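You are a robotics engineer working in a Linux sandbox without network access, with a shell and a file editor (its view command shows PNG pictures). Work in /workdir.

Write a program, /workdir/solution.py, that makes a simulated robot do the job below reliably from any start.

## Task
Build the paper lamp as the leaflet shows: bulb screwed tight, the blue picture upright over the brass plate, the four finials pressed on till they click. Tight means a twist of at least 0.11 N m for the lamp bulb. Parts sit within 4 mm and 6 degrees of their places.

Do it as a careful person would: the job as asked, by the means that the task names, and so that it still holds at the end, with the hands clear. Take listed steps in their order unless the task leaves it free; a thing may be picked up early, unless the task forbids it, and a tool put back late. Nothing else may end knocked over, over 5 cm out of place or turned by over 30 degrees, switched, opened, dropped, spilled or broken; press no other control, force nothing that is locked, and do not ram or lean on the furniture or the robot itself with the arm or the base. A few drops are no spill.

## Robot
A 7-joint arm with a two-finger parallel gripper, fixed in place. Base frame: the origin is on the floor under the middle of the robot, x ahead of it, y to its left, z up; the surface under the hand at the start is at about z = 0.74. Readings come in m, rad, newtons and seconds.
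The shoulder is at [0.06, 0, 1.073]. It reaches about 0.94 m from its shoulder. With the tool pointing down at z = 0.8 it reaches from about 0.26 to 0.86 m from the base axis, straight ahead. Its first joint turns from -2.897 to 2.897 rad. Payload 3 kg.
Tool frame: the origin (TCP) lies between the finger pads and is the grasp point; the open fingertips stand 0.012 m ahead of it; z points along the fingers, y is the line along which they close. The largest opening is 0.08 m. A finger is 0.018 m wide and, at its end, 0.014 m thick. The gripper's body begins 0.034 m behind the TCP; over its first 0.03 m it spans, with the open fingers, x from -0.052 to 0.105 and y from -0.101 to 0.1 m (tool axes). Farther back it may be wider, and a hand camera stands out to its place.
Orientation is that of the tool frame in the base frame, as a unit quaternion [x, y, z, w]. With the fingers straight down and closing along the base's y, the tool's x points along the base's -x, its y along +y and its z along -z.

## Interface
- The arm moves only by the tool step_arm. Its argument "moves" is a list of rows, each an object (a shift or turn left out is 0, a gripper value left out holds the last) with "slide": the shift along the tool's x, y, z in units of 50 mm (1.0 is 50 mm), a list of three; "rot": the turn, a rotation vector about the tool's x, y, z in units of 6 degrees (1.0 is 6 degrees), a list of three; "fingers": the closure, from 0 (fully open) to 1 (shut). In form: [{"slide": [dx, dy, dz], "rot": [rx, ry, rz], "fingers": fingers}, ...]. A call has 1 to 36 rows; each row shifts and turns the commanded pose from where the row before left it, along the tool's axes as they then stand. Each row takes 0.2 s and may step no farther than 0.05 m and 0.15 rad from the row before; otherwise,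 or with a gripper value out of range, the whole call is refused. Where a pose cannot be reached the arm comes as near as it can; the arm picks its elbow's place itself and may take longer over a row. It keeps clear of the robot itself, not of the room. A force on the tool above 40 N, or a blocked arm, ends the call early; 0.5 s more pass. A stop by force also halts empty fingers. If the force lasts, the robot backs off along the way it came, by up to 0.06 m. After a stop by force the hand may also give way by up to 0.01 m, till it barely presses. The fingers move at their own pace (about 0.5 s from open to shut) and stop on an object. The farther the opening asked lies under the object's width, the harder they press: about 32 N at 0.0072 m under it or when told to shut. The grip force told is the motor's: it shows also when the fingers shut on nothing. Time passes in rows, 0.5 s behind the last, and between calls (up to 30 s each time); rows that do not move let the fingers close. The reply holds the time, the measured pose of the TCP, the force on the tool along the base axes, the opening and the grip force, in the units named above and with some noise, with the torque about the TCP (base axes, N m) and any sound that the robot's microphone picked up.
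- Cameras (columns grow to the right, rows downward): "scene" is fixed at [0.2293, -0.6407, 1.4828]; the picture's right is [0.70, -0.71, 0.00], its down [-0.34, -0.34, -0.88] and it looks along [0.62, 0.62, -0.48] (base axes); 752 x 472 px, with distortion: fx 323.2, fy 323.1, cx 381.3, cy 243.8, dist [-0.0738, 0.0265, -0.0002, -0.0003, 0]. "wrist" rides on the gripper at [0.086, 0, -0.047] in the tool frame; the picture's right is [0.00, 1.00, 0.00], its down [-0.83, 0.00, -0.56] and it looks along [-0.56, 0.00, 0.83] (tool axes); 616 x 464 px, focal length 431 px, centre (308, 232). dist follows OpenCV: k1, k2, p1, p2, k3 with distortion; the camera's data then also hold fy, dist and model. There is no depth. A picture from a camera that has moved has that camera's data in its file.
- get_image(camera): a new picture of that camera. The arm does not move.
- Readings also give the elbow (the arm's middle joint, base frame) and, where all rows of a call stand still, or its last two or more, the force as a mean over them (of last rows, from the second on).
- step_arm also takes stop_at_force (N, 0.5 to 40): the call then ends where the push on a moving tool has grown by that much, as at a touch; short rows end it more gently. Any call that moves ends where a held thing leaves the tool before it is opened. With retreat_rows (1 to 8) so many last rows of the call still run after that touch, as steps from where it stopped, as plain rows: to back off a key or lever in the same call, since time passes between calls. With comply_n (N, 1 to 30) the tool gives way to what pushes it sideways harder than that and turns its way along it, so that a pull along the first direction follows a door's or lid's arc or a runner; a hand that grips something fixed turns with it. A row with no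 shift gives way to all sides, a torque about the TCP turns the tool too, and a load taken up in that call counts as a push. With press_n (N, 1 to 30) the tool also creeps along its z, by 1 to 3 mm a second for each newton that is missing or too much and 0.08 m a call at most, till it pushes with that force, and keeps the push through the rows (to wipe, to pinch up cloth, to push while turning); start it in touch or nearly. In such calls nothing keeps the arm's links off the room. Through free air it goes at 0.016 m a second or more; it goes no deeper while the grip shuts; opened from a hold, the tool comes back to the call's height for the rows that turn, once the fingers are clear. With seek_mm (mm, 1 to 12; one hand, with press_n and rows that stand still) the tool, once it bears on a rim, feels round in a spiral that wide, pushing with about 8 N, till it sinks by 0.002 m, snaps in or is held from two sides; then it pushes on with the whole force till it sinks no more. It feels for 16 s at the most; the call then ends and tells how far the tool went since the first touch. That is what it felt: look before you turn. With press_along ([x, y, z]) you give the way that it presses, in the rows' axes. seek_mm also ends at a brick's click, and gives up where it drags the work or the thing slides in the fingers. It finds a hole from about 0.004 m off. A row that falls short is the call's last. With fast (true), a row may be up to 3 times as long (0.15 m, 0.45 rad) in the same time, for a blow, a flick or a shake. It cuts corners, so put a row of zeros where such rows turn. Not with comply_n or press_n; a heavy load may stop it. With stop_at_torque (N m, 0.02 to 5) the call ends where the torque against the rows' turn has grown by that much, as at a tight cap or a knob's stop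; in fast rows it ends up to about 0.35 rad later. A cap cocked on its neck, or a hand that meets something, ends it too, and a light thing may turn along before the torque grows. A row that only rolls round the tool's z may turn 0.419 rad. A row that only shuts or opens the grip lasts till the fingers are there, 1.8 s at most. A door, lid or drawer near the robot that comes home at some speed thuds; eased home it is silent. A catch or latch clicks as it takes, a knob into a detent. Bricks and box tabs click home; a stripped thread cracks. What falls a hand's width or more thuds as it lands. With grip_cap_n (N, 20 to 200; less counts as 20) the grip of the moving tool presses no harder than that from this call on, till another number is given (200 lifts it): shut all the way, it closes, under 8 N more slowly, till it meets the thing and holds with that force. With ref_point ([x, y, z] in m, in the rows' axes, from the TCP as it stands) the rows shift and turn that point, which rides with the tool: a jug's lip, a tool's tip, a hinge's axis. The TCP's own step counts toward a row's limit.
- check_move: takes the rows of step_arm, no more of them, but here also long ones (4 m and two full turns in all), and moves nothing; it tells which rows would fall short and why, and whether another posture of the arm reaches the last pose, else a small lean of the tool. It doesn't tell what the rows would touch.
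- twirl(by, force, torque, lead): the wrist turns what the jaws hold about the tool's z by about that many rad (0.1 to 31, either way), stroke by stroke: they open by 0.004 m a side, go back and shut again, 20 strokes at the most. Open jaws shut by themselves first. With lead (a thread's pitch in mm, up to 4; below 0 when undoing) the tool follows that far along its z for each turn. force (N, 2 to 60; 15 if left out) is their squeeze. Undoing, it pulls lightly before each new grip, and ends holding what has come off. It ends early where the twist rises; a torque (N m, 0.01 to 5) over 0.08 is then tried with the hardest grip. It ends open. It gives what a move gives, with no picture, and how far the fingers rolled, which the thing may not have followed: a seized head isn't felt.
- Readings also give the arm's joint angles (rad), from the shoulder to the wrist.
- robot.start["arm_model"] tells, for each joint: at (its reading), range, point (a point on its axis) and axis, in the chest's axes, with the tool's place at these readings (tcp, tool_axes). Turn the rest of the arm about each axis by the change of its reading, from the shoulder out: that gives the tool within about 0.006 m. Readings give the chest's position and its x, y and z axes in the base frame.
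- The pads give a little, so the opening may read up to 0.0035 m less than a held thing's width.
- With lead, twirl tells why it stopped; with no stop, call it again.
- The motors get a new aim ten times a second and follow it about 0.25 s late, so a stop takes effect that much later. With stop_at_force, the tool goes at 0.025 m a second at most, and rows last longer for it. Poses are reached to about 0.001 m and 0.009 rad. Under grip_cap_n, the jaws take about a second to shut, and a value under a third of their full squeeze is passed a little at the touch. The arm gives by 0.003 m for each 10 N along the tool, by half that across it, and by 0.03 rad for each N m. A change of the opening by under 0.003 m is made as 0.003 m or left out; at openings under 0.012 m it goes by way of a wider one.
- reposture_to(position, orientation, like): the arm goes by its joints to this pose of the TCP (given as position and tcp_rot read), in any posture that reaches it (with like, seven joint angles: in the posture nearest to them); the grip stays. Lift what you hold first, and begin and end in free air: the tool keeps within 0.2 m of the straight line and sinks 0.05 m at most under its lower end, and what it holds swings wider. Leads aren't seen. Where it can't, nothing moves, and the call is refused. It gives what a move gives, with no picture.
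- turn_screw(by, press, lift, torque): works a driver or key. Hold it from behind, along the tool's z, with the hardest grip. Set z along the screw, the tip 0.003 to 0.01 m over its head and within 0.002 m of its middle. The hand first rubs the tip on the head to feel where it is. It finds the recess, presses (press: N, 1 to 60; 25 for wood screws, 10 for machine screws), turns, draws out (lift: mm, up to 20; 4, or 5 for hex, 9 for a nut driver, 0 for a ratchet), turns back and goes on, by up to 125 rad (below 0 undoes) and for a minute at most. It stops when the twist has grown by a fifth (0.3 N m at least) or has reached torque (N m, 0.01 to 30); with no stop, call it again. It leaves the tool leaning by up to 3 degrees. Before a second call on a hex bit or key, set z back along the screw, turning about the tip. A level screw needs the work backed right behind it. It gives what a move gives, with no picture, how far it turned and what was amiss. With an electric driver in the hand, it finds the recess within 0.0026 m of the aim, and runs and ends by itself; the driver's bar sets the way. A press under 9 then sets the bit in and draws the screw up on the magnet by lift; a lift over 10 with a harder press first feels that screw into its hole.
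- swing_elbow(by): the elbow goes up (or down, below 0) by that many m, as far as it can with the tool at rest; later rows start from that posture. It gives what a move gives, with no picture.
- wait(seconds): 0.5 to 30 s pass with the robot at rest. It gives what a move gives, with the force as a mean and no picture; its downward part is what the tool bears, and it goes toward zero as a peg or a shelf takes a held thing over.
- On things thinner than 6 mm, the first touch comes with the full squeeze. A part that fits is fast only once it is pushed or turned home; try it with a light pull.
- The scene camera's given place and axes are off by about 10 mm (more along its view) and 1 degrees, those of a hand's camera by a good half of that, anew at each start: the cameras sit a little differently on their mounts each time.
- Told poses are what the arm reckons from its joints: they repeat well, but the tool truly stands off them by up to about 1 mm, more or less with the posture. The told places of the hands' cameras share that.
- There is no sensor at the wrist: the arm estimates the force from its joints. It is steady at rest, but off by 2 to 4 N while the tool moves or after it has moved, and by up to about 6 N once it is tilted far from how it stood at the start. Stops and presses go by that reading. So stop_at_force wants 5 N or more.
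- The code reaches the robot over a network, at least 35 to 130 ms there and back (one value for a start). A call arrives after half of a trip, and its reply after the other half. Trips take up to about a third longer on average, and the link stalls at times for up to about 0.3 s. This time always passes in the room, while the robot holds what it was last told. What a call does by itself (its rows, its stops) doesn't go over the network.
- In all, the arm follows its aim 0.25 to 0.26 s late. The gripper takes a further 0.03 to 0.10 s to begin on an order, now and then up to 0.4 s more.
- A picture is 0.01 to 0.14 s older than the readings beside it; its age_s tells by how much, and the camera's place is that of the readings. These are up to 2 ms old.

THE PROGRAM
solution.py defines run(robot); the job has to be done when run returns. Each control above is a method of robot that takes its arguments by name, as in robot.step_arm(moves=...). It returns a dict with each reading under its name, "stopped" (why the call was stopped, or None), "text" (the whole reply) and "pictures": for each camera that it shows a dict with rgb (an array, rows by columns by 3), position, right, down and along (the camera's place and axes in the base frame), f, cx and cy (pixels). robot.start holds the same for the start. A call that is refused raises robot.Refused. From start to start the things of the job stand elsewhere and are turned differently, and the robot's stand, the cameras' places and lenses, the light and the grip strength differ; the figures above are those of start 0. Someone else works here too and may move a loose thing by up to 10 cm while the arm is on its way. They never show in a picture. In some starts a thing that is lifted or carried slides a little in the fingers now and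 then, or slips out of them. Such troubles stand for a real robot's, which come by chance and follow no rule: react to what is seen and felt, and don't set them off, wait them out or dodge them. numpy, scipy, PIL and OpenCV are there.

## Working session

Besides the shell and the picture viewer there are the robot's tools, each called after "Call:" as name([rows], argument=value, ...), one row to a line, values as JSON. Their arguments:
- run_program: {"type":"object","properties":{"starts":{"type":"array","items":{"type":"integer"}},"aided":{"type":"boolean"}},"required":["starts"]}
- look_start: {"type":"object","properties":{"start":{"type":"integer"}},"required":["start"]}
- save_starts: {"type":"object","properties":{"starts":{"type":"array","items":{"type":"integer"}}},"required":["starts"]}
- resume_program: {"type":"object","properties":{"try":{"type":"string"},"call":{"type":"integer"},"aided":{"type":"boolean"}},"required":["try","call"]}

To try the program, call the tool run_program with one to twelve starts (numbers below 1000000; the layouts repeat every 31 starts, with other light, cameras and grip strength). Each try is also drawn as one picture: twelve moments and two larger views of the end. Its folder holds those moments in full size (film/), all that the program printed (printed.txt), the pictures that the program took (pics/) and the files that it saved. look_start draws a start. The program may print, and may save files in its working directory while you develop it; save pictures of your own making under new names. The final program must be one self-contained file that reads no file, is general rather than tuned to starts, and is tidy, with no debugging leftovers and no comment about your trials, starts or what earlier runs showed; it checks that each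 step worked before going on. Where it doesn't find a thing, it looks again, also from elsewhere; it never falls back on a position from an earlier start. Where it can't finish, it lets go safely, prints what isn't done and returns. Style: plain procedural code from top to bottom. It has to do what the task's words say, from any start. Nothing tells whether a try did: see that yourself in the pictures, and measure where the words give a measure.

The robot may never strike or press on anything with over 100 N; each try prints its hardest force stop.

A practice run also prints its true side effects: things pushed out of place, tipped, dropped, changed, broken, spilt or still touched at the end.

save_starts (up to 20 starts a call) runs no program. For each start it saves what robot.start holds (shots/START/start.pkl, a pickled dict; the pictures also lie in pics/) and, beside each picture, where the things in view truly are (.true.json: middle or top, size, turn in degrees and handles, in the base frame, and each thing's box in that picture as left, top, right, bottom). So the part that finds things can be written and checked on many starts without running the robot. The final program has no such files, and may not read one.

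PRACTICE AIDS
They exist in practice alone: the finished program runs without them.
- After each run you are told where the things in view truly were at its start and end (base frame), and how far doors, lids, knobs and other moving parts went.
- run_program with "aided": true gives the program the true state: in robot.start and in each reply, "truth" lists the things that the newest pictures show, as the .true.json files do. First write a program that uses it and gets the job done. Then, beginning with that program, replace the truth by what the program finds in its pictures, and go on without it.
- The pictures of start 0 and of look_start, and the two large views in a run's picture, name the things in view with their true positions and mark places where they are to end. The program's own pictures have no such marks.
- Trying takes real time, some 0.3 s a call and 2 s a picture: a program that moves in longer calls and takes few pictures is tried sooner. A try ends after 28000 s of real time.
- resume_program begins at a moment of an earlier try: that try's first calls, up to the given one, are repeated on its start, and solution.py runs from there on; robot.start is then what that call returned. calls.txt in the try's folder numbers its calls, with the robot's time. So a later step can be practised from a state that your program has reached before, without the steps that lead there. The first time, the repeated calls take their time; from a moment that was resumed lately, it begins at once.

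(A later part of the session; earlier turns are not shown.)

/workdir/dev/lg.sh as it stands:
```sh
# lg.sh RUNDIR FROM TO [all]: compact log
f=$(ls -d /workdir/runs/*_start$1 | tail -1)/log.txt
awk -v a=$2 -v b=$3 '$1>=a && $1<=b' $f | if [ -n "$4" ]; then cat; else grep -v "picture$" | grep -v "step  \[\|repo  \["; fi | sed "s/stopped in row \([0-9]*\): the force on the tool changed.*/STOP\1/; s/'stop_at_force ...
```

Call:
run_program(starts=[79,110,83,114,249,255,257,259,261,262,267,268], aided=true)

```text
start 79: the program ran to its end; ended at 565 s after 314 calls; force stops 0; side effects: none; picture: runs/027_start79/film.png
truly, at the start (base frame, m): paper lamp base middle [0.77, 0.195, 0.767], turned 102.0 degrees; lamp post middle [0.75, 0.515, 0.847], turned 0.0 degrees; lamp post middle [0.75, 0.465, 0.847], turned -90.0 degrees; lamp post middle [0.75, 0.415, 0.847], turned 90.0 degrees; lamp post middle [0.75, 0.365, 0.847], turned 180.0 degrees; white lattice panel middle [0.763, -0.12, 0.825], turned -90.0 degrees; white lattice panel middle [0.713, -0.12, 0.825], turned -90.0 degrees; white lattice panel middle [0.667, -0.12, 0.825], turned -90.0 degrees; blue picture panel middle [0.613, -0.12, 0.825], turned -90.0 degrees; lamp top frame middle [0.613, 0.454, 0.769], turned 62.0 degrees; lamp bulb middle [0.891, -0.158, 0.755], turned -16.0 degrees; brass finial middle [0.478, 0.401, 0.749], turned -48.0 degrees; brass finial middle [0.759, 0.02, 0.749], turned 152.0 degrees; brass finial middle [0.731, -0.029, 0.749], turned 47.0 degrees; brass finial middle [0.644, 0.046, 0.749], turned -4.0 degrees
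truly, at the end (base frame, m): paper lamp base middle [0.783, 0.243, 0.767], turned 109.0 degrees; lamp post middle [0.75, 0.515, 0.847], turned 0.0 degrees; lamp post middle [0.75, 0.465, 0.847], turned -90.0 degrees; lamp post middle [0.75, 0.415, 0.847], turned 90.0 degrees; lamp post middle [0.859, 0.205, 0.857], turned 108.0 degrees; white lattice panel middle [0.763, -0.12, 0.825], turned -90.0 degrees; white lattice panel middle [0.713, -0.12, 0.825], turned -90.0 degrees; white lattice panel middle [0.667, -0.12, 0.825], turned -90.0 degrees; blue picture panel middle [0.613, -0.12, 0.825], turned -90.0 degrees; lamp top frame middle [0.613, 0.454, 0.769], turned 62.0 degrees; lamp bulb middle [0.783, 0.243, 0.807], turned -124.0 degrees; brass finial middle [0.478, 0.401, 0.749], turned -48.0 degrees; brass finial middle [0.759, 0.02, 0.749], turned 152.0 degrees; brass finial middle [0.731, -0.029, 0.749], turned 47.0 degrees; brass finial middle [0.533, 0.175, 0.749], turned -105.0 degrees
235 Trouble: the base is not where it should be.
437 Trouble: the hand has no way to bring the post to its seat.
463 Trouble: the hand has no way to bring the post to its seat.
487 Trouble: the hand has no way to bring the post to its seat.
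511 Trouble: the hand has no way to bring the post to its seat.
537 Trouble: the hand has no way to bring the post to its seat.
562 Trouble: the hand has no way to bring the post to its seat.
565 Not done: the post 0 is not in place; the post 1 is not in place; the post 2 is not in place; the panel 0 is not in place; the panel 1 is not in place; the panel 2 is not in place; the panel 3 is not in place; the frame is not in place; the finial 0 is not in place; the finial 1 is not in place; the finial 2 is not in place; the finial 3 is not in place.

start 110: the program ran to its end; ended at 1379 s after 939 calls; force stops 0; side effects: none; picture: runs/027_start110/film.png
truly, at the start (base frame, m): paper lamp base middle [0.77, 0.195, 0.767], turned 102.0 degrees; lamp post middle [0.75, 0.515, 0.847], turned 0.0 degrees; lamp post middle [0.75, 0.465, 0.847], turned -90.0 degrees; lamp post middle [0.75, 0.415, 0.847], turned 90.0 degrees; lamp post middle [0.75, 0.365, 0.847], turned 180.0 degrees; white lattice panel middle [0.763, -0.12, 0.825], turned -90.0 degrees; white lattice panel middle [0.713, -0.12, 0.825], turned -90.0 degrees; white lattice panel middle [0.667, -0.12, 0.825], turned -90.0 degrees; blue picture panel middle [0.613, -0.12, 0.825], turned -90.0 degrees; lamp top frame middle [0.613, 0.454, 0.769], turned 62.0 degrees; lamp bulb middle [0.891, -0.158, 0.755], turned -16.0 degrees; brass finial middle [0.478, 0.401, 0.749], turned -48.0 degrees; brass finial middle [0.759, 0.02, 0.749], turned 152.0 degrees; brass finial middle [0.731, -0.029, 0.749], turned 47.0 degrees; brass finial middle [0.644, 0.046, 0.749], turned -4.0 degrees
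truly, at the end (base frame, m): paper lamp base middle [0.705, 0.185, 0.767], turned 102.0 degrees; lamp post middle [0.659, 0.114, 0.857], turned 11.0 degrees; lamp post middle [0.635, 0.232, 0.857], turned -78.0 degrees; lamp post middle [0.777, 0.138, 0.857], turned 102.0 degrees; lamp post middle [0.752, 0.256, 0.857], turned -169.0 degrees; white lattice panel middle [0.695, 0.244, 0.853], turned -169.0 degrees; white lattice panel middle [0.719, 0.126, 0.853], turned 12.0 degrees; white lattice panel middle [0.648, 0.173, 0.853], turned -78.0 degrees; blue picture panel middle [0.617, -0.119, 0.825], turned -90.0 degrees; lamp top frame middle [0.613, 0.454, 0.769], turned 62.0 degrees; lamp bulb middle [0.705, 0.185, 0.807], turned 108.0 degrees; brass finial middle [0.478, 0.401, 0.749], turned -48.0 degrees; brass finial middle [0.541, 0.318, 0.749], turned 14.0 degrees; brass finial middle [0.731, -0.029, 0.749], turned 47.0 degrees; brass finial middle [0.534, 0.188, 0.749], turned 105.0 degrees
193 Trouble: the hand cannot get at the bulb.
229 Trouble: the hand cannot get at the bulb.
795 Trouble: the panel does not go into its seat.
899 Trouble: the panel does not go back into its rack.
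995 Trouble: the panel does not go back into its rack.
1091 Trouble: the panel does not go back into its rack.
1184 Trouble: the panel does not go back into its rack.
1276 Trouble: the panel does not go back into its rack.
1379 Not done: the panel 0 is not in place; the frame is not in place; the finial 0 is not in place; the finial 1 is not in place; the finial 2 is not in place; the finial 3 is not in place.

start 83: the program ran to its end; ended at 941 s after 505 calls; force stops 0; side effects: none; picture: runs/027_start83/film.png
truly, at the start (base frame, m): paper lamp base middle [0.83, -0.027, 0.767], turned -102.0 degrees; lamp post middle [0.8, 0.415, 0.847], turned 0.0 degrees; lamp post middle [0.8, 0.365, 0.847], turned -90.0 degrees; lamp post middle [0.8, 0.315, 0.847], turned 90.0 degrees; lamp post middle [0.8, 0.265, 0.847], turned 180.0 degrees; white lattice panel middle [0.813, -0.22, 0.825], turned -90.0 degrees; white lattice panel middle [0.763, -0.22, 0.825], turned -90.0 degrees; white lattice panel middle [0.717, -0.22, 0.825], turned -90.0 degrees; blue picture panel middle [0.663, -0.22, 0.825], turned -90.0 degrees; lamp top frame middle [0.629, 0.412, 0.769], turned 158.0 degrees; lamp bulb middle [0.926, -0.18, 0.755], turned -22.0 degrees; brass finial middle [0.851, 0.12, 0.749], turned 57.0 degrees; brass finial middle [0.761, 0.157, 0.749], turned -9.0 degrees; brass finial middle [0.567, 0.241, 0.749], turned -114.0 degrees; brass finial middle [0.598, -0.187, 0.749], turned -174.0 degrees
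truly, at the end (base frame, m): paper lamp base middle [0.722, -0.027, 0.767], turned -95.0 degrees; lamp post middle [0.656, -0.081, 0.857], turned -5.0 degrees; lamp post middle [0.667, 0.039, 0.858], turned -95.0 degrees; lamp post middle [0.776, -0.092, 0.858], turned 85.0 degrees; lamp post middle [0.787, 0.028, 0.857], turned 175.0 degrees; white lattice panel middle [0.716, -0.086, 0.853], turned -5.0 degrees; white lattice panel middle [0.727, 0.033, 0.853], turned 175.0 degrees; white lattice panel middle [0.781, -0.033, 0.853], turned 85.0 degrees; blue picture panel middle [0.662, -0.02, 0.853], turned -95.0 degrees; lamp top frame middle [0.721, -0.026, 0.963], turned 85.0 degrees; brass finial middle [0.776, -0.092, 0.962], turned -116.0 degrees; brass finial middle [0.667, 0.039, 0.962], turned 106.0 degrees; brass finial middle [0.656, -0.081, 0.962], turned -116.0 degrees; brass finial middle [0.787, 0.028, 0.962], turned -51.0 degrees
941 The lamp is built.

start 114: the program ran to its end; ended at 996 s after 509 calls; force stops 0; side effects: none; picture: runs/027_start114/film.png
truly, at the start (base frame, m): paper lamp base middle [0.83, -0.027, 0.767], turned -102.0 degrees; lamp post middle [0.8, 0.415, 0.847], turned 0.0 degrees; lamp post middle [0.8, 0.365, 0.847], turned -90.0 degrees; lamp post middle [0.8, 0.315, 0.847], turned 90.0 degrees; lamp post middle [0.8, 0.265, 0.847], turned 180.0 degrees; white lattice panel middle [0.813, -0.22, 0.825], turned -90.0 degrees; white lattice panel middle [0.763, -0.22, 0.825], turned -90.0 degrees; white lattice panel middle [0.717, -0.22, 0.825], turned -90.0 degrees; blue picture panel middle [0.663, -0.22, 0.825], turned -90.0 degrees; lamp top frame middle [0.629, 0.412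, 0.769], turned 158.0 degrees; lamp bulb middle [0.926, -0.18, 0.755], turned -22.0 degrees; brass finial middle [0.851, 0.12, 0.749], turned 57.0 degrees; brass finial middle [0.761, 0.157, 0.749], turned -9.0 degrees; brass finial middle [0.567, 0.241, 0.749], turned -114.0 degrees; brass finial middle [0.598, -0.187, 0.749], turned -174.0 degrees
truly, at the end (base frame, m): paper lamp base middle [0.719, -0.027, 0.767], turned -97.0 degrees; lamp post middle [0.653, -0.079, 0.858], turned -7.0 degrees; lamp post middle [0.666, 0.04, 0.857], turned -97.0 degrees; lamp post middle [0.772, -0.093, 0.857], turned 83.0 degrees; lamp post middle [0.786, 0.026, 0.858], turned 174.0 degrees; white lattice panel middle [0.712, -0.086, 0.853], turned -6.0 degrees; white lattice panel middle [0.725, 0.033, 0.853], turned 173.0 degrees; white lattice panel middle [0.779, -0.032, 0.853], turned 84.0 degrees; blue picture panel middle [0.659, -0.02, 0.853], turned -97.0 degrees; lamp top frame middle [0.719, -0.026, 0.963], turned 83.0 degrees; brass finial middle [0.772, -0.093, 0.962], turned -126.0 degrees; brass finial middle [0.666, 0.04, 0.962], turned 106.0 degrees; brass finial middle [0.653, -0.079, 0.962], turned -122.0 degrees; brass finial middle [0.786, 0.027, 0.962], turned -53.0 degrees
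995 The lamp is built.

start 249: the program ran to its end; ended at 958 s after 533 calls; force stops 0; side effects: none; picture: runs/027_start249/film.png
truly, at the start (base frame, m): paper lamp base middle [0.729, -0.036, 0.767], turned -73.0 degrees; lamp post middle [0.8, 0.415, 0.847], turned 0.0 degrees; lamp post middle [0.8, 0.365, 0.847], turned -90.0 degrees; lamp post middle [0.8, 0.315, 0.847], turned 90.0 degrees; lamp post middle [0.8, 0.265, 0.847], turned 180.0 degrees; white lattice panel middle [0.813, -0.22, 0.825], turned -90.0 degrees; white lattice panel middle [0.763, -0.22, 0.825], turned -90.0 degrees; white lattice panel middle [0.717, -0.22, 0.825], turned -90.0 degrees; blue picture panel middle [0.663, -0.22, 0.825], turned -90.0 degrees; lamp top frame middle [0.678, 0.466, 0.769], turned -74.0 degrees; lamp bulb middle [0.574, 0.203, 0.755], turned 163.0 degrees; brass finial middle [0.717, 0.186, 0.749], turned -13.0 degrees; brass finial middle [0.586, 0.278, 0.749], turned 26.0 degrees; brass finial middle [0.558, 0.01, 0.749], turned -64.0 degrees; brass finial middle [0.619, 0.115, 0.749], turned 31.0 degrees
truly, at the end (base frame, m): paper lamp base middle [0.726, -0.031, 0.767], turned -66.0 degrees; lamp post middle [0.647, 0.0, 0.857], turned -66.0 degrees; lamp post middle [0.696, -0.11, 0.858], turned 24.0 degrees; lamp post middle [0.757, 0.048, 0.858], turned -156.0 degrees; lamp post middle [0.806, -0.061, 0.857], turned 114.0 degrees; white lattice panel middle [0.751, -0.086, 0.853], turned 24.0 degrees; white lattice panel middle [0.781, -0.006, 0.853], turned 114.0 degrees; white lattice panel middle [0.703, 0.024, 0.853], turned -156.0 degrees; blue picture panel middle [0.672, -0.056, 0.853], turned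 -66.0 degrees; lamp top frame middle [0.726, -0.031, 0.963], turned -66.0 degrees; brass finial middle [0.647, 0.0, 0.962], turned 140.0 degrees; brass finial middle [0.806, -0.061, 0.962], turned 47.0 degrees; brass finial middle [0.757, 0.048, 0.962], turned 93.0 degrees; brass finial middle [0.696, -0.11, 0.962], turned -112.0 degrees
958 Not done: the post 3 is not in place.

start 255: the program ran to its end; ended at 1041 s after 594 calls; force stops 0; side effects: none; picture: runs/027_start255/film.png
truly, at the start (base frame, m): paper lamp base middle [0.647, 0.042, 0.767], turned -88.0 degrees; lamp post middle [0.7, 0.515, 0.847], turned 0.0 degrees; lamp post middle [0.7, 0.465, 0.847], turned -90.0 degrees; lamp post middle [0.7, 0.415, 0.847], turned 90.0 degrees; lamp post middle [0.7, 0.365, 0.847], turned 180.0 degrees; white lattice panel middle [0.713, -0.12, 0.825], turned -90.0 degrees; white lattice panel middle [0.663, -0.12, 0.825], turned -90.0 degrees; white lattice panel middle [0.617, -0.12, 0.825], turned -90.0 degrees; blue picture panel middle [0.563, -0.12, 0.825], turned -90.0 degrees; lamp top frame middle [0.517, 0.419, 0.769], turned 11.0 degrees; lamp bulb middle [0.456, 0.129, 0.755], turned -156.0 degrees; brass finial middle [0.609, 0.222, 0.749], turned 20.0 degrees; brass finial middle [0.65, 0.287, 0.749], turned 173.0 degrees; brass finial middle [0.708, 0.182, 0.749], turned -38.0 degrees; brass finial middle [0.765, 0.179, 0.749], turned 79.0 degrees
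truly, at the end (base frame, m): paper lamp base middle [0.647, 0.07, 0.767], turned -81.0 degrees; lamp post middle [0.597, 0.001, 0.858], turned 8.0 degrees; lamp post middle [0.579, 0.12, 0.857], turned -81.0 degrees; lamp post middle [0.716, 0.02, 0.857], turned 99.0 degrees; lamp post middle [0.697, 0.139, 0.858], turned -171.0 degrees; white lattice panel middle [0.707, 0.079, 0.853], turned 99.0 degrees; white lattice panel middle [0.656, 0.01, 0.853], turned 9.0 degrees; white lattice panel middle [0.638, 0.13, 0.853], turned -171.0 degrees; blue picture panel middle [0.588, 0.061, 0.853], turned -81.0 degrees; lamp top frame middle [0.647, 0.071, 0.963], turned -81.0 degrees; brass finial middle [0.597, 0.001, 0.962], turned -92.0 degrees; brass finial middle [0.697, 0.139, 0.962], turned 99.0 degrees; brass finial middle [0.579, 0.12, 0.962], turned 178.0 degrees; brass finial middle [0.716, 0.02, 0.962], turned -67.0 degrees
241 Trouble: the bulb does not go into its seat.
942 Trouble: the finial is not where it should be.
1041 The lamp is built.

start 257: the program ran to its end; ended at 929 s after 514 calls; force stops 0; side effects: none; picture: runs/027_start257/film.png
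truly, at the start (base frame, m): paper lamp base middle [0.65, 0.125, 0.767], turned 96.0 degrees; lamp post middle [0.75, 0.415, 0.847], turned 0.0 degrees; lamp post middle [0.75, 0.365, 0.847], turned -90.0 degrees; lamp post middle [0.75, 0.315, 0.847], turned 90.0 degrees; lamp post middle [0.75, 0.265, 0.847], turned 180.0 degrees; white lattice panel middle [0.763, -0.22, 0.825], turned -90.0 degrees; white lattice panel middle [0.713, -0.22, 0.825], turned -90.0 degrees; white lattice panel middle [0.667, -0.22, 0.825], turned -90.0 degrees; blue picture panel middle [0.613, -0.22, 0.825], turned -90.0 degrees; lamp top frame middle [0.576, 0.449, 0.769], turned -129.0 degrees; lamp bulb middle [0.532, -0.207, 0.755], turned 83.0 degrees; brass finial middle [0.663, 0.281, 0.749], turned 40.0 degrees; brass finial middle [0.775, 0.07, 0.749], turned 142.0 degrees; brass finial middle [0.499, 0.149, 0.749], turned -110.0 degrees; brass finial middle [0.54, 0.261, 0.749], turned -58.0 degrees
truly, at the end (base frame, m): paper lamp base middle [0.649, 0.125, 0.767], turned 96.0 degrees; lamp post middle [0.596, 0.059, 0.857], turned 8.0 degrees; lamp post middle [0.583, 0.178, 0.858], turned -84.0 degrees; lamp post middle [0.715, 0.072, 0.858], turned 96.0 degrees; lamp post middle [0.703, 0.191, 0.857], turned -174.0 degrees; white lattice panel middle [0.642, 0.184, 0.853], turned -174.0 degrees; white lattice panel middle [0.589, 0.118, 0.853], turned -84.0 degrees; white lattice panel middle [0.656, 0.065, 0.853], turned 6.0 degrees; blue picture panel middle [0.709, 0.132, 0.853], turned 96.0 degrees; lamp top frame middle [0.649, 0.125, 0.963], turned -84.0 degrees; brass finial middle [0.596, 0.059, 0.962], turned -133.0 degrees; brass finial middle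 [0.703, 0.191, 0.962], turned 120.0 degrees; brass finial middle [0.583, 0.178, 0.962], turned 149.0 degrees; brass finial middle [0.706, 0.09, 0.955], turned -154.0 degrees
167 Trouble: the bulb has moved.
929 Not done: the finial 3 is not in place.

start 259: the program ran to its end; ended at 819 s after 424 calls; force stops 0; side effects: none; picture: runs/027_start259/film.png
truly, at the start (base frame, m): paper lamp base middle [0.661, -0.007, 0.767], turned -6.0 degrees; lamp post middle [0.65, 0.465, 0.847], turned 0.0 degrees; lamp post middle [0.65, 0.415, 0.847], turned -90.0 degrees; lamp post middle [0.65, 0.365, 0.847], turned 90.0 degrees; lamp post middle [0.65, 0.315, 0.847], turned 180.0 degrees; white lattice panel middle [0.663, -0.17, 0.825], turned -90.0 degrees; white lattice panel middle [0.613, -0.17, 0.825], turned -90.0 degrees; white lattice panel middle [0.567, -0.17, 0.825], turned -90.0 degrees; blue picture panel middle [0.513, -0.17, 0.825], turned -90.0 degrees; lamp top frame middle [0.488, 0.545, 0.769], turned -84.0 degrees; lamp bulb middle [0.687, 0.171, 0.755], turned 85.0 degrees; brass finial middle [0.586, 0.172, 0.749], turned -115.0 degrees; brass finial middle [0.438, -0.14, 0.749], turned 115.0 degrees; brass finial middle [0.473, -0.025, 0.749], turned 68.0 degrees; brass finial middle [0.582, 0.273, 0.749], turned -45.0 degrees
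truly, at the end (base frame, m): paper lamp base middle [0.655, 0.026, 0.767], turned 2.0 degrees; lamp post middle [0.593, 0.084, 0.857], turned -88.0 degrees; lamp post middle [0.597, -0.036, 0.857], turned 2.0 degrees; lamp post middle [0.717, -0.032, 0.858], turned 92.0 degrees; lamp post middle [0.713, 0.088, 0.858], turned -178.0 degrees; white lattice panel middle [0.715, 0.029, 0.853], turned 92.0 degrees; white lattice panel middle [0.654, 0.086, 0.853], turned -178.0 degrees; white lattice panel middle [0.596, 0.025, 0.853], turned -88.0 degrees; blue picture panel middle [0.657, -0.034, 0.853], turned 2.0 degrees; lamp top frame middle [0.655, 0.027, 0.963], turned -178.0 degrees; brass finial middle [0.717, -0.032, 0.962], turned -90.0 degrees; brass finial middle [0.597, -0.036, 0.962], turned -112.0 degrees; brass finial middle [0.593, 0.084, 0.962], turned 145.0 degrees; brass finial middle [0.713, 0.089, 0.962], turned 89.0 degrees
819 Not done: the post 2 is not in place.

start 261: the program ran to its end; ended at 911 s after 487 calls; force stops 0; side effects: none; picture: runs/027_start261/film.png
truly, at the start (base frame, m): paper lamp base middle [0.728, 0.012, 0.767], turned 81.0 degrees; lamp post middle [0.75, 0.365, 0.847], turned 0.0 degrees; lamp post middle [0.75, 0.315, 0.847], turned -90.0 degrees; lamp post middle [0.75, 0.265, 0.847], turned 90.0 degrees; lamp post middle [0.75, 0.215, 0.847], turned 180.0 degrees; white lattice panel middle [0.763, -0.27, 0.825], turned -90.0 degrees; white lattice panel middle [0.713, -0.27, 0.825], turned -90.0 degrees; white lattice panel middle [0.667, -0.27, 0.825], turned -90.0 degrees; blue picture panel middle [0.613, -0.27, 0.825], turned -90.0 degrees; lamp top frame middle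 [0.596, 0.26, 0.769], turned -152.0 degrees; lamp bulb middle [0.568, -0.335, 0.755], turned -2.0 degrees; brass finial middle [0.783, 0.161, 0.749], turned -81.0 degrees; brass finial middle [0.526, 0.067, 0.749], turned -121.0 degrees; brass finial middle [0.58, -0.154, 0.749], turned 74.0 degrees; brass finial middle [0.491, 0.125, 0.749], turned -162.0 degrees
truly, at the end (base frame, m): paper lamp base middle [0.728, 0.011, 0.767], turned 79.0 degrees; lamp post middle [0.658, -0.037, 0.857], turned -11.0 degrees; lamp post middle [0.68, 0.081, 0.857], turned -101.0 degrees; lamp post middle [0.776, -0.059, 0.857], turned 80.0 degrees; lamp post middle [0.798, 0.059, 0.857], turned 170.0 degrees; white lattice panel middle [0.739, 0.07, 0.853], turned 169.0 degrees; white lattice panel middle [0.669, 0.022, 0.853], turned -101.0 degrees; white lattice panel middle [0.717, -0.048, 0.853], turned -11.0 degrees; blue picture panel middle [0.787, 0.0, 0.853], turned 80.0 degrees; lamp top frame middle [0.727, 0.012, 0.963], turned -101.0 degrees; brass finial middle [0.798, 0.059, 0.962], turned -105.0 degrees; brass finial middle [0.658, -0.037, 0.962], turned -122.0 degrees; brass finial middle [0.68, 0.081, 0.962], turned 74.0 degrees; brass finial middle [0.776, -0.059, 0.962], turned -96.0 degrees
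911 The lamp is built.

start 262: the program ran to its end; ended at 1032 s after 552 calls; force stops 0; side effects: none; picture: runs/027_start262/film.png
truly, at the start (base frame, m): paper lamp base middle [0.658, 0.252, 0.767], turned -98.0 degrees; lamp post middle [0.7, 0.565, 0.847], turned 0.0 degrees; lamp post middle [0.7, 0.515, 0.847], turned -90.0 degrees; lamp post middle [0.7, 0.465, 0.847], turned 90.0 degrees; lamp post middle [0.7, 0.415, 0.847], turned 180.0 degrees; white lattice panel middle [0.713, -0.07, 0.825], turned -90.0 degrees; white lattice panel middle [0.663, -0.07, 0.825], turned -90.0 degrees; white lattice panel middle [0.617, -0.07, 0.825], turned -90.0 degrees; blue picture panel middle [0.563, -0.07, 0.825], turned -90.0 degrees; lamp top frame middle [0.511, 0.582, 0.769], turned -170.0 degrees; lamp bulb middle [0.456, 0.234, 0.755], turned 156.0 degrees; brass finial middle [0.582, 0.393, 0.749], turned 136.0 degrees; brass finial middle [0.653, 0.597, 0.749], turned 19.0 degrees; brass finial middle [0.646, 0.408, 0.749], turned 101.0 degrees; brass finial middle [0.706, 0.123, 0.749], turned -112.0 degrees
truly, at the end (base frame, m): paper lamp base middle [0.614, 0.222, 0.767], turned -91.0 degrees; lamp post middle [0.553, 0.163, 0.857], turned -1.0 degrees; lamp post middle [0.554, 0.283, 0.858], turned -91.0 degrees; lamp post middle [0.674, 0.161, 0.858], turned 89.0 degrees; lamp post middle [0.674, 0.281, 0.857], turned 179.0 degrees; white lattice panel middle [0.674, 0.222, 0.853], turned 89.0 degrees; white lattice panel middle [0.614, 0.282, 0.853], turned 179.0 degrees; white lattice panel middle [0.613, 0.162, 0.853], turned -1.0 degrees; blue picture panel middle [0.554, 0.224, 0.853], turned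 -91.0 degrees; lamp top frame middle [0.613, 0.222, 0.963], turned 90.0 degrees; lamp bulb middle [0.614, 0.222, 0.807], turned 96.0 degrees; brass finial middle [0.674, 0.281, 0.962], turned 26.0 degrees; brass finial middle [0.554, 0.283, 0.962], turned 84.0 degrees; brass finial middle [0.674, 0.161, 0.962], turned -37.0 degrees; brass finial middle [0.553, 0.163, 0.962], turned 125.0 degrees
685 Trouble: the fingers did not get hold of the finial.
1032 The lamp is built.

start 267: the program ran to its end; ended at 867 s after 464 calls; force stops 0; side effects: none; picture: runs/027_start267/film.png
truly, at the start (base frame, m): paper lamp base middle [0.755, 0.107, 0.767], turned -90.0 degrees; lamp post middle [0.7, 0.465, 0.847], turned 0.0 degrees; lamp post middle [0.7, 0.415, 0.847], turned -90.0 degrees; lamp post middle [0.7, 0.365, 0.847], turned 90.0 degrees; lamp post middle [0.7, 0.315, 0.847], turned 180.0 degrees; white lattice panel middle [0.713, -0.17, 0.825], turned -90.0 degrees; white lattice panel middle [0.663, -0.17, 0.825], turned -90.0 degrees; white lattice panel middle [0.617, -0.17, 0.825], turned -90.0 degrees; blue picture panel middle [0.563, -0.17, 0.825], turned -90.0 degrees; lamp top frame middle [0.539, 0.514, 0.769], turned 95.0 degrees; lamp bulb middle [0.584, 0.05, 0.755], turned -103.0 degrees; brass finial middle [0.549, 0.273, 0.749], turned 122.0 degrees; brass finial middle [0.564, -0.037, 0.749], turned 166.0 degrees; brass finial middle [0.432, 0.166, 0.749], turned 144.0 degrees; brass finial middle [0.604, 0.142, 0.749], turned -140.0 degrees
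truly, at the end (base frame, m): paper lamp base middle [0.717, 0.105, 0.767], turned -92.0 degrees; lamp post middle [0.655, 0.048, 0.857], turned -2.0 degrees; lamp post middle [0.659, 0.168, 0.858], turned -92.0 degrees; lamp post middle [0.775, 0.043, 0.858], turned 88.0 degrees; lamp post middle [0.778, 0.164, 0.857], turned 178.0 degrees; white lattice panel middle [0.777, 0.103, 0.853], turned 88.0 degrees; white lattice panel middle [0.718, 0.165, 0.853], turned 178.0 degrees; white lattice panel middle [0.714, 0.046, 0.853], turned -2.0 degrees; blue picture panel middle [0.657, 0.108, 0.853], turned -92.0 degrees; lamp top frame middle [0.716, 0.106, 0.963], turned 88.0 degrees; brass finial middle [0.775, 0.043, 0.962], turned -92.0 degrees; brass finial middle [0.655, 0.048, 0.962], turned -118.0 degrees; brass finial middle [0.658, 0.168, 0.962], turned 108.0 degrees; brass finial middle [0.778, 0.164, 0.962], turned -81.0 degrees
867 The lamp is built.

start 268: the program ran to its end; ended at 909 s after 470 calls; force stops 0; side effects: none; picture: runs/027_start268/film.png
truly, at the start (base frame, m): paper lamp base middle [0.714, 0.198, 0.767], turned -92.0 degrees; lamp post middle [0.75, 0.465, 0.847], turned 0.0 degrees; lamp post middle [0.75, 0.415, 0.847], turned -90.0 degrees; lamp post middle [0.75, 0.365, 0.847], turned 90.0 degrees; lamp post middle [0.75, 0.315, 0.847], turned 180.0 degrees; white lattice panel middle [0.763, -0.17, 0.825], turned -90.0 degrees; white lattice panel middle [0.713, -0.17, 0.825], turned -90.0 degrees; white lattice panel middle [0.667, -0.17, 0.825], turned -90.0 degrees; blue picture panel middle [0.613, -0.17, 0.825], turned -90.0 degrees; lamp top frame middle [0.629, 0.498, 0.769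], turned 174.0 degrees; lamp bulb middle [0.485, -0.019, 0.755], turned -24.0 degrees; brass finial middle [0.537, 0.224, 0.749], turned 173.0 degrees; brass finial middle [0.595, 0.219, 0.749], turned -51.0 degrees; brass finial middle [0.663, -0.004, 0.749], turned -79.0 degrees; brass finial middle [0.509, 0.288, 0.749], turned -76.0 degrees
truly, at the end (base frame, m): paper lamp base middle [0.706, 0.173, 0.767], turned -84.0 degrees; lamp post middle [0.651, 0.107, 0.857], turned 5.0 degrees; lamp post middle [0.64, 0.226, 0.857], turned -85.0 degrees; lamp post middle [0.771, 0.118, 0.857], turned 95.0 degrees; lamp post middle [0.76, 0.238, 0.857], turned -174.0 degrees; white lattice panel middle [0.766, 0.177, 0.853], turned 95.0 degrees; white lattice panel middle [0.7, 0.232, 0.853], turned -175.0 degrees; white lattice panel middle [0.712, 0.113, 0.853], turned 5.0 degrees; blue picture panel middle [0.646, 0.166, 0.853], turned -84.0 degrees; lamp top frame middle [0.705, 0.172, 0.963], turned 96.0 degrees; brass finial middle [0.771, 0.118, 0.962], turned -87.0 degrees; brass finial middle [0.64, 0.226, 0.962], turned 97.0 degrees; brass finial middle [0.76, 0.238, 0.962], turned -39.0 degrees; brass finial middle [0.651, 0.107, 0.962], turned -106.0 degrees
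908 The lamp is built.
```

```bash
cd /workdir && cat /tmp/dryall.txt | grep -v " ok " ; bash dev/lg.sh 79 85 275 | cut -c1-140 | grep -v "^ *[0-9.]* #.*saf: 10" | head -50; echo; bash dev/lg.sh 255 170 300 | cut -c1-140 | grep -v "saf: 8" | head -42
```

```text
 90.7 follow post rack True [(0.97, 1959)] 
 95.7 follow post rack True [(0.98, 2017)] 
 95.7 follow post rack True [(0.98, 3972)] 
 95.7 match post:0 [ 0. -2. -1. 0.] True
 95.7 match post:1 [ 0. -2. 1. 0.] True
 95.7 match post:2 [ 1. 2. -1. 0.] True
 95.7 match post:3 [-1. 2. 1. 0.] True
 100.1 SITE [696.3 215.65 773.17] from [771.75 195.42 773.17]
 100.1 TAKE base at [771.75 195.42 773.17] lean 0 skew 0 w 52
 111.6 follow base True [(1.0, 1206)] e-t [0.95 0.68 0.18] dyaw -0.2 tilt 0.0 true 0
 118.0 PUT DOWN [696.3 215.65 773.17]
 119.4 #56 step {saf: 6} [696.4 215.5 800.8] F [ 2. -2. -11.] g 29.4 
 120.9 #57 step {saf: 6} [696.8 215.2 791.7] F [ 2. -2. -10.] g 29.4 ['STOP12
 124.0 #58 step {saf: 9} [696.8 215.2 791.8] F [ 1. -2. -8.] g 29.4 ['STOP6
 125.7 #59 step {saf: 13} [696.6 215.2 791.8] F [ 2. -2. -11.] g 29.4 ['STOP7
 127.6 lower rest 3.1
 133.3 follow base True [(1.0, 961)] e-t [ 0.56 -0.17 0.17] dyaw 0.3 tilt 0.0 true 0
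 133.3 TAKE finial:0 at [629.25 47.11 749. ] lean 0 skew 15 w 34
 144.3 follow finial:0 True [(0.94, 173)] e-t [ 1.52 0.02 -0.01] dyaw -9.7 tilt 90.0 true 91
 150.2 PUT DOWN [521.25 185.92 749. ]
 156.4 #77 step {saf: 6} [536.2 185.7 766.6] F [ 2. -1. 2.] g 16.8 
 157.9 #78 step {saf: 6} [536.7 185.9 753.8] F [ 2. -2. 2.] g 16.8 ['STOP15
 161.4 lower rest -0.0
 165.4 follow finial:0 True [(0.8, 152)] e-t [ 0.83 0.3 -0.01] dyaw 162.7 tilt 90.0 true 90
 165.4 TAKE bulb at [ 919.92 -141.09 746.84] lean 15 skew 27 w 48
 185.1 follow bulb True [(0.78, 233)] e-t [ 2.06 -0.55 0.38] dyaw -135.3 tilt 75.0 true 75
 191.6 PUT DOWN [825.39 108.2 746.84]
 196.6 #96 step {saf: 6} [778. 83.6 780.9] F [-0. -1. 1.] g 36.7 
 198.4 #97 step {saf: 6} [778.4 84.3 769.4] F [0. 0. 2.] g 36.7 ['STOP18
 202.6 lower rest 0.2
 206.2 follow bulb True [(0.88, 269)] e-t [ 1.19 -0.06 0.38] dyaw -133.3 tilt 75.0 true 75
 206.2 TAKE bulb at [825.32 108.68 746.84] lean 0 skew 0 w 56
 213.5 follow bulb True [(1.0, 210)] e-t [-0.04 0.13 0.38] dyaw -133.0 tilt 75.0 true 75
 228.0 load bulb [(1.0, 102), (1.0, 101), (0.99, 100), (0.0, 0), (0.0, 0), (1.0, 101), (0.0, 0), (0.17, 20), (0.1, 11), (1.0, 102)] change [
 228.0 follow base False [(0.19, 85)] e-t [-85.44 -28.17 0.17] dyaw 0.3 tilt 0.0 true 0
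 234.6 follow base False [(0.17, 143)] e-t [-85.44 -28.17 0.17] dyaw 0.3 tilt 0.0 true 0
 234.6 PRINT Trouble: the base is not where it should be.
 234.6 PUT DOWN [824. 109.01 746.84]
 236.9 #121 step {saf: 6} [785.2 84.9 771.7] F [ 3. -1. 0.] g 36.0 
 238.7 #122 step {saf: 6} [785.6 85. 758.9] F [ 2. -1. 2.] g 36.0 ['STOP14
 242.1 lower rest 0.0
 245.7 follow bulb True [(1.0, 218)] e-t [0.3 0.18 0.38] dyaw -132.4 tilt 75.0 true 75
 271.2 follow frame True [(0.98, 2794)] 
 271.2 follow bulb True [(0.9, 515)] 
 271.2 follow finial:0 True [(0.97, 235)] 
 271.2 follow finial:1 True [(0.92, 325)] 
 271.2 follow finial:2 True [(0.98, 362)] 
 271.2 follow finial:3 True [(0.97, 213)] 

 171.3 PUT DOWN [647.31 69.83 773.11]
 174.5 #93 step {saf: 6} [648.5 69.7 800.1] F [ -1. -0. -12.] g 29.5 
 176.0 #94 step {saf: 6} [647.7 69.4 791.2] F [ 0. 0. -10.] g 29.5 ['STOP12
 179.0 #95 step {saf: 9} [647.6 69.4 791.2] F [ 0. -0. -11.] g 29.5 ['STOP5
 180.5 #96 step {saf: 13} [647.6 69.4 791.2] F [-1. 0. -9.] g 29.5 ['STOP6
 182.3 lower rest 2.8
 188.3 follow base True [(1.0, 989)] e-t [0.68 0.26 0.1 ] dyaw -0.2 tilt 0.0 true 0
 188.3 TAKE bulb at [446.48 99.57 746.83] lean 30 skew 0 w 56
 193.9 follow bulb True [(0.82, 248)] e-t [ 0.86 -0.3 0.37] dyaw -131.2 tilt 75.0 true 75
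 195.0 #107 step {saf: 10} [461.3 141.5 759.1] F [0. 1. 1.] g 55.4 
 209.9 load bulb [(0.54, 115), (0.49, 110), (0.37, 92), (0.28, 68), (0.21, 60), (0.52, 110), (0.58, 123), (0.6, 126), (0.48, 100), (0.36, 91
 209.9 follow base True [(0.78, 544)] e-t [0.91 0.77 0.1 ] dyaw -0.4 tilt 0.0 true 0
 213.8 #122 step {saf: 5} [643.8 78.5 840.1] F [0. 2. 2.] g 36.4 ['STOP16
 217.7 enter True 8.4
 217.7 #123 step {saf: 6} [643.7 78.6 840.2] F [-0. 1. 2.] g 36.4 ['STOP4
 218.9 #124 step {saf: 9} [643.7 78.7 840.1] F [0. 0. 2.] g 36.4 ['STOP5
 220.4 #125 step {saf: 13} [643.7 78.8 840.1] F [-0. 1. 2.] g 36.4 ['STOP6
 222.3 lower rest 8.4
 222.3 #126 step {saf: 15} [643.6 78.7 874. ] F [-1. 0. -0.] g 36.4 
 226.3 load bulb [(0.58, 122), (0.52, 108), (0.27, 62), (0.34, 78), (0.19, 51), (0.54, 117), (0.54, 120), (0.54, 119), (0.5, 128), (0.33, 74
 226.3 follow base True [(0.75, 544)] e-t [0.66 0.87 0.09] dyaw -0.4 tilt 0.0 true 0
 230.2 #134 step {saf: 5} [643.6 78.2 840.1] F [1. 1. 1.] g 36.4 ['STOP16
 234.1 enter True 8.6
 234.1 #135 step {saf: 6} [643.5 78.2 840.1] F [1. 1. 1.] g 36.4 ['STOP3
 235.3 #136 step {saf: 9} [643.5 78.3 840.1] F [-1. 0. 2.] g 36.4 ['STOP5
 236.8 #137 step {saf: 13} [643.5 78.5 840.1] F [1. 0. 2.] g 36.4 ['STOP6
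 238.7 lower rest 8.6
 238.7 #138 step {saf: 15} [643.5 78.1 874.1] F [ 0. 0. -1.] g 36.4 
 240.6 PRINT Trouble: the bulb does not go into its seat.
 240.6 PUT DOWN [447.44 98.25 746.83]
 249.3 #145 step {saf: 6} [460.6 141.2 780.4] F [-0. -0. 0.] g 36.4 
 250.9 #146 step {saf: 6} [461.3 141.4 760.3] F [1. 0. 2.] g 36.4 
 255.6 lower rest -7.6
 259.2 follow bulb True [(0.76, 237)] e-t [ 0.07 -0.6 -0.62] dyaw -168.0 tilt 75.0 true 75
 284.6 follow base True [(0.81, 2280)] 
 284.6 follow frame True [(0.9, 2343)] 
 284.6 follow bulb True [(0.82, 255)] 
 284.6 follow finial:0 True [(0.97, 258)] 
 284.6 follow finial:1 True [(0.94, 215)] 
 284.6 follow finial:2 True [(0.93, 286)] 
 284.6 follow finial:3 True [(0.98, 310)] 
 284.6 TAKE bulb at [448.2 97.71 746.84] lean 10 skew 0 w 56
```

```bash
cd /workdir && bash dev/lg.sh 110 672 905 | cut -c1-200 | grep -v "saf: 8" | awk 'NR<=16 || /load|PRINT|enter|lower/' | head -50; grep "load panel" runs/027_start110/log.txt | cut -c1-250 | head -8; grep "load panel" -B1 runs/027_start110/log.txt | grep picture | tr '\n' ' '
```

```text
 674.2 follow base True [(0.93, 1409)] e-t [2.1 0.22 0.25] dyaw -0.5 tilt 0.0 true 0
 674.2 sits panel:2 True (0.93, 172)
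 674.2 TAKE panel:1 at [ 665.76 -120.31 746.02] lean 0 skew 0 w 30
 679.9 #352 step {saf: 10} [ 666. -120.3 888.9] F [-2. 0. 3.] g 29.6 
 692.2 load panel:1 [(0.95, 226), (0.94, 243), (0.83, 217), (0.82, 217), (0.8, 221), (0.94, 230)] change [-0.05 0.1 0.02] [-0.05 -0. 0. ] e-t [ 1.13 -1.49 0.09] dyaw 0.5 
 692.2 follow base True [(0.98, 889)] e-t [ 1.8 -0.23 0.25] dyaw -0.6 tilt 0.0 true 0
 696.1 #364 step {saf: 5} [ 648.7 173.6 1063.8] F [-2. 2. 2.] g 4.6 
 701.3 enter True 147.6
 701.3 #365 step {saf: 6} [648.8 173.7 927.1] F [-4. 0. 2.] g 4.6 
 708.6 #366 step {saf: 6} [649.2 173.3 917.2] F [-4. 1. 2.] g 4.6 ['STOP16
 712.4 lower rest 1.0
 719.1 follow base True [(0.9, 1451)] e-t [2.2 0.38 0.25] dyaw -0.5 tilt 0.0 true 0
 719.1 sits panel:1 True (0.94, 187)
 719.1 TAKE panel:0 at [ 615.76 -120.29 746.02] lean 0 skew 0 w 30
 723.5 #375 step {saf: 10} [ 615.5 -119.7 889.2] F [-3. -1. 4.] g 29.6 
 737.6 load panel:0 [(0.87, 212), (0.85, 218), (0.83, 216), (0.78, 214), (0.81, 221), (0.88, 214)] change [-0. -0.03 0.04] [-0.04 -0. -0. ] e-t [ 0.97 -1.08 20.2 ] dyaw 0
 746.6 enter True 146.9
 756.8 lower rest 21.2
 768.6 load panel:0 [(0.84, 206), (0.81, 208), (0.78, 198), (0.77, 207), (0.81, 215), (0.75, 188)] change [-0.01 0.17 0.01] [-0.12 -0. 0. ] e-t [ 0.95 -1.22 20.14] dyaw -
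 777.4 enter True 148.1
 787.8 lower rest 21.3
 795.4 PRINT Trouble: the panel does not go into its seat.
 805.1 load panel:0 [(0.6, 69), (0.56, 69), (0.57, 75), (0.48, 70), (0.47, 71), (0.53, 66)] change [ 0.02 -0.26 0.02] [-0.01 -0. -0. ] e-t [ 0.84 1.08 19.58] dyaw 0.1 til
 897.4 enter False 31.4
 899.0 PRINT Trouble: the panel does not go back into its rack.
 901.1 load panel:0 [(0.62, 71), (0.61, 76), (0.53, 69), (0.57, 84), (0.47, 69), (0.55, 68)] change [ 0.01 -0.11 -0.01] [-0. 0. -0.] e-t [ 1.77 2.78 23.29] dyaw 0.0 tilt 
 607.4 load panel:3 [(0.94, 262), (0.9, 266), (0.83, 247), (0.8, 251), (0.78, 252), (0.95, 268)] change [-0.21  0.12 -0.06] [-0.05 -0.    0.  ] est-true [-1.09  0.39 -0.61] dyaw 0.4 tilt est 0.2 true 0
 649.3 load panel:2 [(0.98, 275), (0.99, 285), (0.87, 263), (0.82, 260), (0.82, 257), (0.98, 285)] change [-0.07  0.05  0.11] [-0.05 -0.    0.  ] est-true [0.22 0.2  0.13] dyaw 0.4 tilt est 0.1 true 0
 692.2 load panel:1 [(0.95, 226), (0.94, 243), (0.83, 217), (0.82, 217), (0.8, 221), (0.94, 230)] change [-0.05  0.1   0.02] [-0.05 -0.    0.  ] est-true [ 1.13 -1.49  0.09] dyaw 0.5 tilt est 0.2 true 0
 737.6 load panel:0 [(0.87, 212), (0.85, 218), (0.83, 216), (0.78, 214), (0.81, 221), (0.88, 214)] change [-0.   -0.03  0.04] [-0.04 -0.   -0.  ] est-true [ 0.97 -1.08 20.2 ] dyaw 0.4 tilt est 0.1 true 0
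 768.6 load panel:0 [(0.84, 206), (0.81, 208), (0.78, 198), (0.77, 207), (0.81, 215), (0.75, 188)] change [-0.01  0.17  0.01] [-0.12 -0.    0.  ] est-true [ 0.95 -1.22 20.14] dyaw -0.2 tilt est 0.2 true 0
 805.1 load panel:0 [(0.6, 69), (0.56, 69), (0.57, 75), (0.48, 70), (0.47, 71), (0.53, 66)] change [ 0.02 -0.26  0.02] [-0.01 -0.   -0.  ] est-true [ 0.84  1.08 19.58] dyaw 0.1 tilt est 0.0 true 0
 901.1 load panel:0 [(0.62, 71), (0.61, 76), (0.53, 69), (0.57, 84), (0.47, 69), (0.55, 68)] change [ 0.01 -0.11 -0.01] [-0.  0. -0.] est-true [ 1.77  2.78 23.29] dyaw 0.0 tilt est 0.4 true 1
 997.4 load panel:0 [(0.68, 81), (0.61, 79), (0.57, 77), (0.6, 89), (0.5, 75), (0.54, 69)] change [-0.01 -0.03 -0.02] [-0.  0. -0.] est-true [ 0.44  2.34 22.65] dyaw 0.0 tilt est 0.2 true 1
 607.4   #313 picture  649.3   #336 picture  692.2   #359 picture  737.6   #382 picture  768.6   #396 picture  805.1   #410 picture  901.1   #498 picture  997.4   #586 picture 1093.4   #674 picture 1186.0   #762 picture 1278.5   #850 picture 
```

```bash
cd /workdir && bash dev/lg.sh 257 835 930 | cut -c1-200 | grep -v "saf: 8" | tail -42; tail -22 runs/027_start249/log.txt | grep -v "#" | cut -c1-100 | grep -v "True (" ; tail -40 runs/027_start259/log.txt | grep "post:2"
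```

```text
 881.4 follow finial:1 True [(0.88, 162)] e-t [-0.78 -0.73 -0.01] dyaw -97.3 tilt 90.0 true 90
 882.4 #484 step {saf: 10} [547.4 392.1 754.3] F [ 1. -0. 0.] g 33.8 
 895.1 load finial:1 [(0.79, 109), (0.7, 80), (0.17, 19), (0.03, 3), (0.29, 31), (0.79, 109)] change [ 0.16 -0.04 0.09] [ 0. 0. -0.] e-t [-0.74 -1. -0.8 ] dyaw 148.9 tilt
 895.1 follow base True [(0.63, 631)] e-t [-0.44 -0.79 0.09] dyaw 0.2 tilt 0.0 true 0
 899.0 #497 step {saf: 5} [579.8 182.3 960.2] F [-1. -1. -2.] g 16.7 
 903.5 enter True 1.8
 903.5 #498 step {saf: 6} [580. 182.3 960.2] F [-1. -0. -2.] g 16.7 ['STOP4
 904.9 lower rest 1.8
 904.9 #499 step {'press_n': 20} [580.7 182.6 954.8] F [-2. 0. 23.] g 16.7 ['heard: snap']
 915.6 follow base True [(0.75, 1235)] e-t [0.05 0.58 0.09] dyaw -0.0 tilt 0.0 true 0
 915.6 sits post:0 True (0.99, 47)
 915.6 sits post:1 True (1.0, 34)
 915.6 sits post:2 False (0.0, 0)
 915.6 sits post:3 False (0.0, 0)
 915.6 sits panel:0 False (0.0, 0)
 915.6 sits panel:1 False (0.0, 0)
 915.6 sits panel:2 True (1.0, 93)
 915.6 sits panel:3 False (0.0, 0)
 915.6 sits frame True (0.85, 639)
 915.6 sits finial:0 False (0.38, 59)
 915.6 sits finial:1 True (0.54, 90)
 915.6 sits finial:2 False (0.49, 48)
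 915.6 sits finial:3 False (0.17, 15)
 919.6 follow base True [(0.68, 1379)] e-t [ 0.19 -0.01 0.08] dyaw 0.1 tilt 0.0 true 0
 919.6 sits post:2 False (0.0, 0)
 919.6 sits post:3 True (1.0, 80)
 919.6 sits panel:0 False (0.0, 0)
 919.6 sits panel:1 False (0.0, 0)
 919.6 sits panel:3 True (1.0, 89)
 919.6 sits finial:0 True (0.6, 64)
 919.6 sits finial:2 True (0.56, 78)
 919.6 sits finial:3 False (0.06, 6)
 925.0 follow base True [(0.76, 1495)] e-t [-0.29 -0.07 0.08] dyaw 0.1 tilt 0.0 true 0
 925.0 sits post:2 True (0.97, 79)
 925.0 sits panel:0 False (0.0, 0)
 925.0 sits panel:1 True (0.88, 72)
 925.0 sits finial:3 False (0.16, 21)
 929.2 follow base True [(0.74, 1207)] e-t [0.78 0.22 0.08] dyaw -0.1 tilt 0.0 true 0
 929.2 sits panel:0 False (0.0, 0)
 929.2 sits finial:3 False (0.1, 2)
 929.2 PRINT Not done: the finial 3 is not in place.
 929.2 real 1053.3602769374847
 948.4 follow base True [(0.77, 1366)] est-true [0.28 0.11 0.28] dyaw -0.2 tilt est 0.0 true 0
 948.4 sits post:3 False (0.0, 0)
 948.4 sits panel:2 False (0.0, 0)
 948.4 sits panel:3 False (0.0, 0)
 954.2 follow base True [(0.66, 1267)] est-true [0.49 1.45 0.29] dyaw -0.1 tilt est 0.0 true 0
 954.2 sits post:3 False (0.27, 19)
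 954.2 sits panel:2 False (0.0, 0)
 958.2 follow base True [(0.81, 1558)] est-true [1.24 0.43 0.28] dyaw -0.1 tilt est 0.0 true 0
 958.2 sits post:3 False (0.0, 0)
 958.2 sits panel:2 False (0.0, 0)
 958.2 PRINT Not done: the post 3 is not in place.
 958.2 real 1174.5414397716522
 804.8 sits post:2 False (0.0, 0)
 809.0 sits post:2 False (0.0, 0)
 814.6 sits post:2 False (0.31, 24)
 818.8 sits post:2 False (0.0, 0)
```

```bash
cd /workdir && n=$(grep -n "TAKE finial:3" runs/027_start257/log.txt | tail -1 | awk '{print int($2)}'); bash dev/lg.sh 257 $n $((n+55)) all | cut -c1-210 | grep -v "repo" | head -36; grep "load finial:3" runs/027_start257/log.txt | cut -c150-300
```

```text
 710.5 TAKE finial:3 at [532.2 274.63 748.99] lean 0 skew 0 w 34
 710.5 #374 step [695.4 253.3 961. ] F [-1. -2. -2.] g 34.4 
 719.3 #380 step [539.1 263.9 824.6] F [ 0. 0. -2.] g 34.4 
 722.3 #382 picture
 722.3 follow finial:3 True [(0.84, 152)] e-t [ 0.61 -0.46 -0.01] dyaw -179.3 tilt 90.0 true 91
 722.3 #383 step [539.5 263.6 789.1] F [ 1. -0. -1.] g 34.4 
 723.6 #384 step {saf: 10} [539.1 262.8 753.8] F [1. 1. 0.] g 34.4 
 725.7 #385 step [539. 262.8 753.7] F [1. 1. 0.] g 17.0 
 726.7 #386 step [538.9 262.8 793.7] F [ 1. -1. -2.] g 17.0 
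 728.2 #387 step [ 538.6 262.5 1159.9] F [ 1. -2. -3.] g 17.0 
 738.8 #390 step [ 715.4 65.5 1001.3] F [-1. 1. -2.] g 17.0 
 741.8 #392 picture
 741.8 load finial:3 [(0.82, 110), (0.84, 113), (0.22, 32), (0.37, 78), (0.43, 91), (0.84, 112)] change [ 0.01 -0.01 0.12] [ 0. 0. -0.] e-t [-1.21 -0.1 0.24] dyaw 179.0 t
 741.8 follow base True [(0.57, 231)] e-t [-0.04 -0.77 0.09] dyaw -0.0 tilt 0.0 true 0
 741.8 #393 step {saf: 8} [715.6 65.8 985.8] F [-0. -0. -2.] g 17.0 
 743.4 #394 step [715.3 65.4 983.3] F [-1. 1. -2.] g 17.0 
 744.1 #395 step [715.8 66.6 981.8] F [-1. -0. -2.] g 17.0 
 744.9 #396 step [715.5 65.5 979.5] F [-1. 1. 1.] g 17.0 
 745.6 #397 step {saf: 5} [715.8 66.1 960.2] F [-2. 0. 2.] g 17.0 
 750.4 enter True 1.9
 750.4 #398 step {saf: 6} [715.8 66.5 960.3] F [-2. 1. -2.] g 17.0 ['STOP5
 751.9 lower rest 2.0
 751.9 #399 step {'press_n': 20} [716.1 66.5 955.1] F [-4. -0. 21.] g 17.0 
 754.5 #400 step {'press_n': 30} [716.6 66.3 955. ] F [-5. -1. 30.] g 17.0 
 757.0 #401 step {saf: 6} [716.2 66.5 955.3] F [-1. 1. -1.] g 17.0 ['STOP2
 758.0 #402 step [715.1 65.5 955.3] F [ 0. 1. -1.] g 34.1 
 758.9 #403 step [721.5 5.9 954.8] F [-1. 1. -3.] g 34.0 
 760.5 TAKE finial:0 at [650.29 271.55 749. ] lean 15 skew 15 w 34
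 760.5 #404 step [721.4 6.1 954.7] F [-1. 1. -3.] g 34.0 
 764.4 #405 step [ 721.3 6. 1100.1] F [ 0. 0. -4.] g 34.0 
1.21 -0.1   0.24] dyaw 179.0 tilt est 0.0 true 1
```

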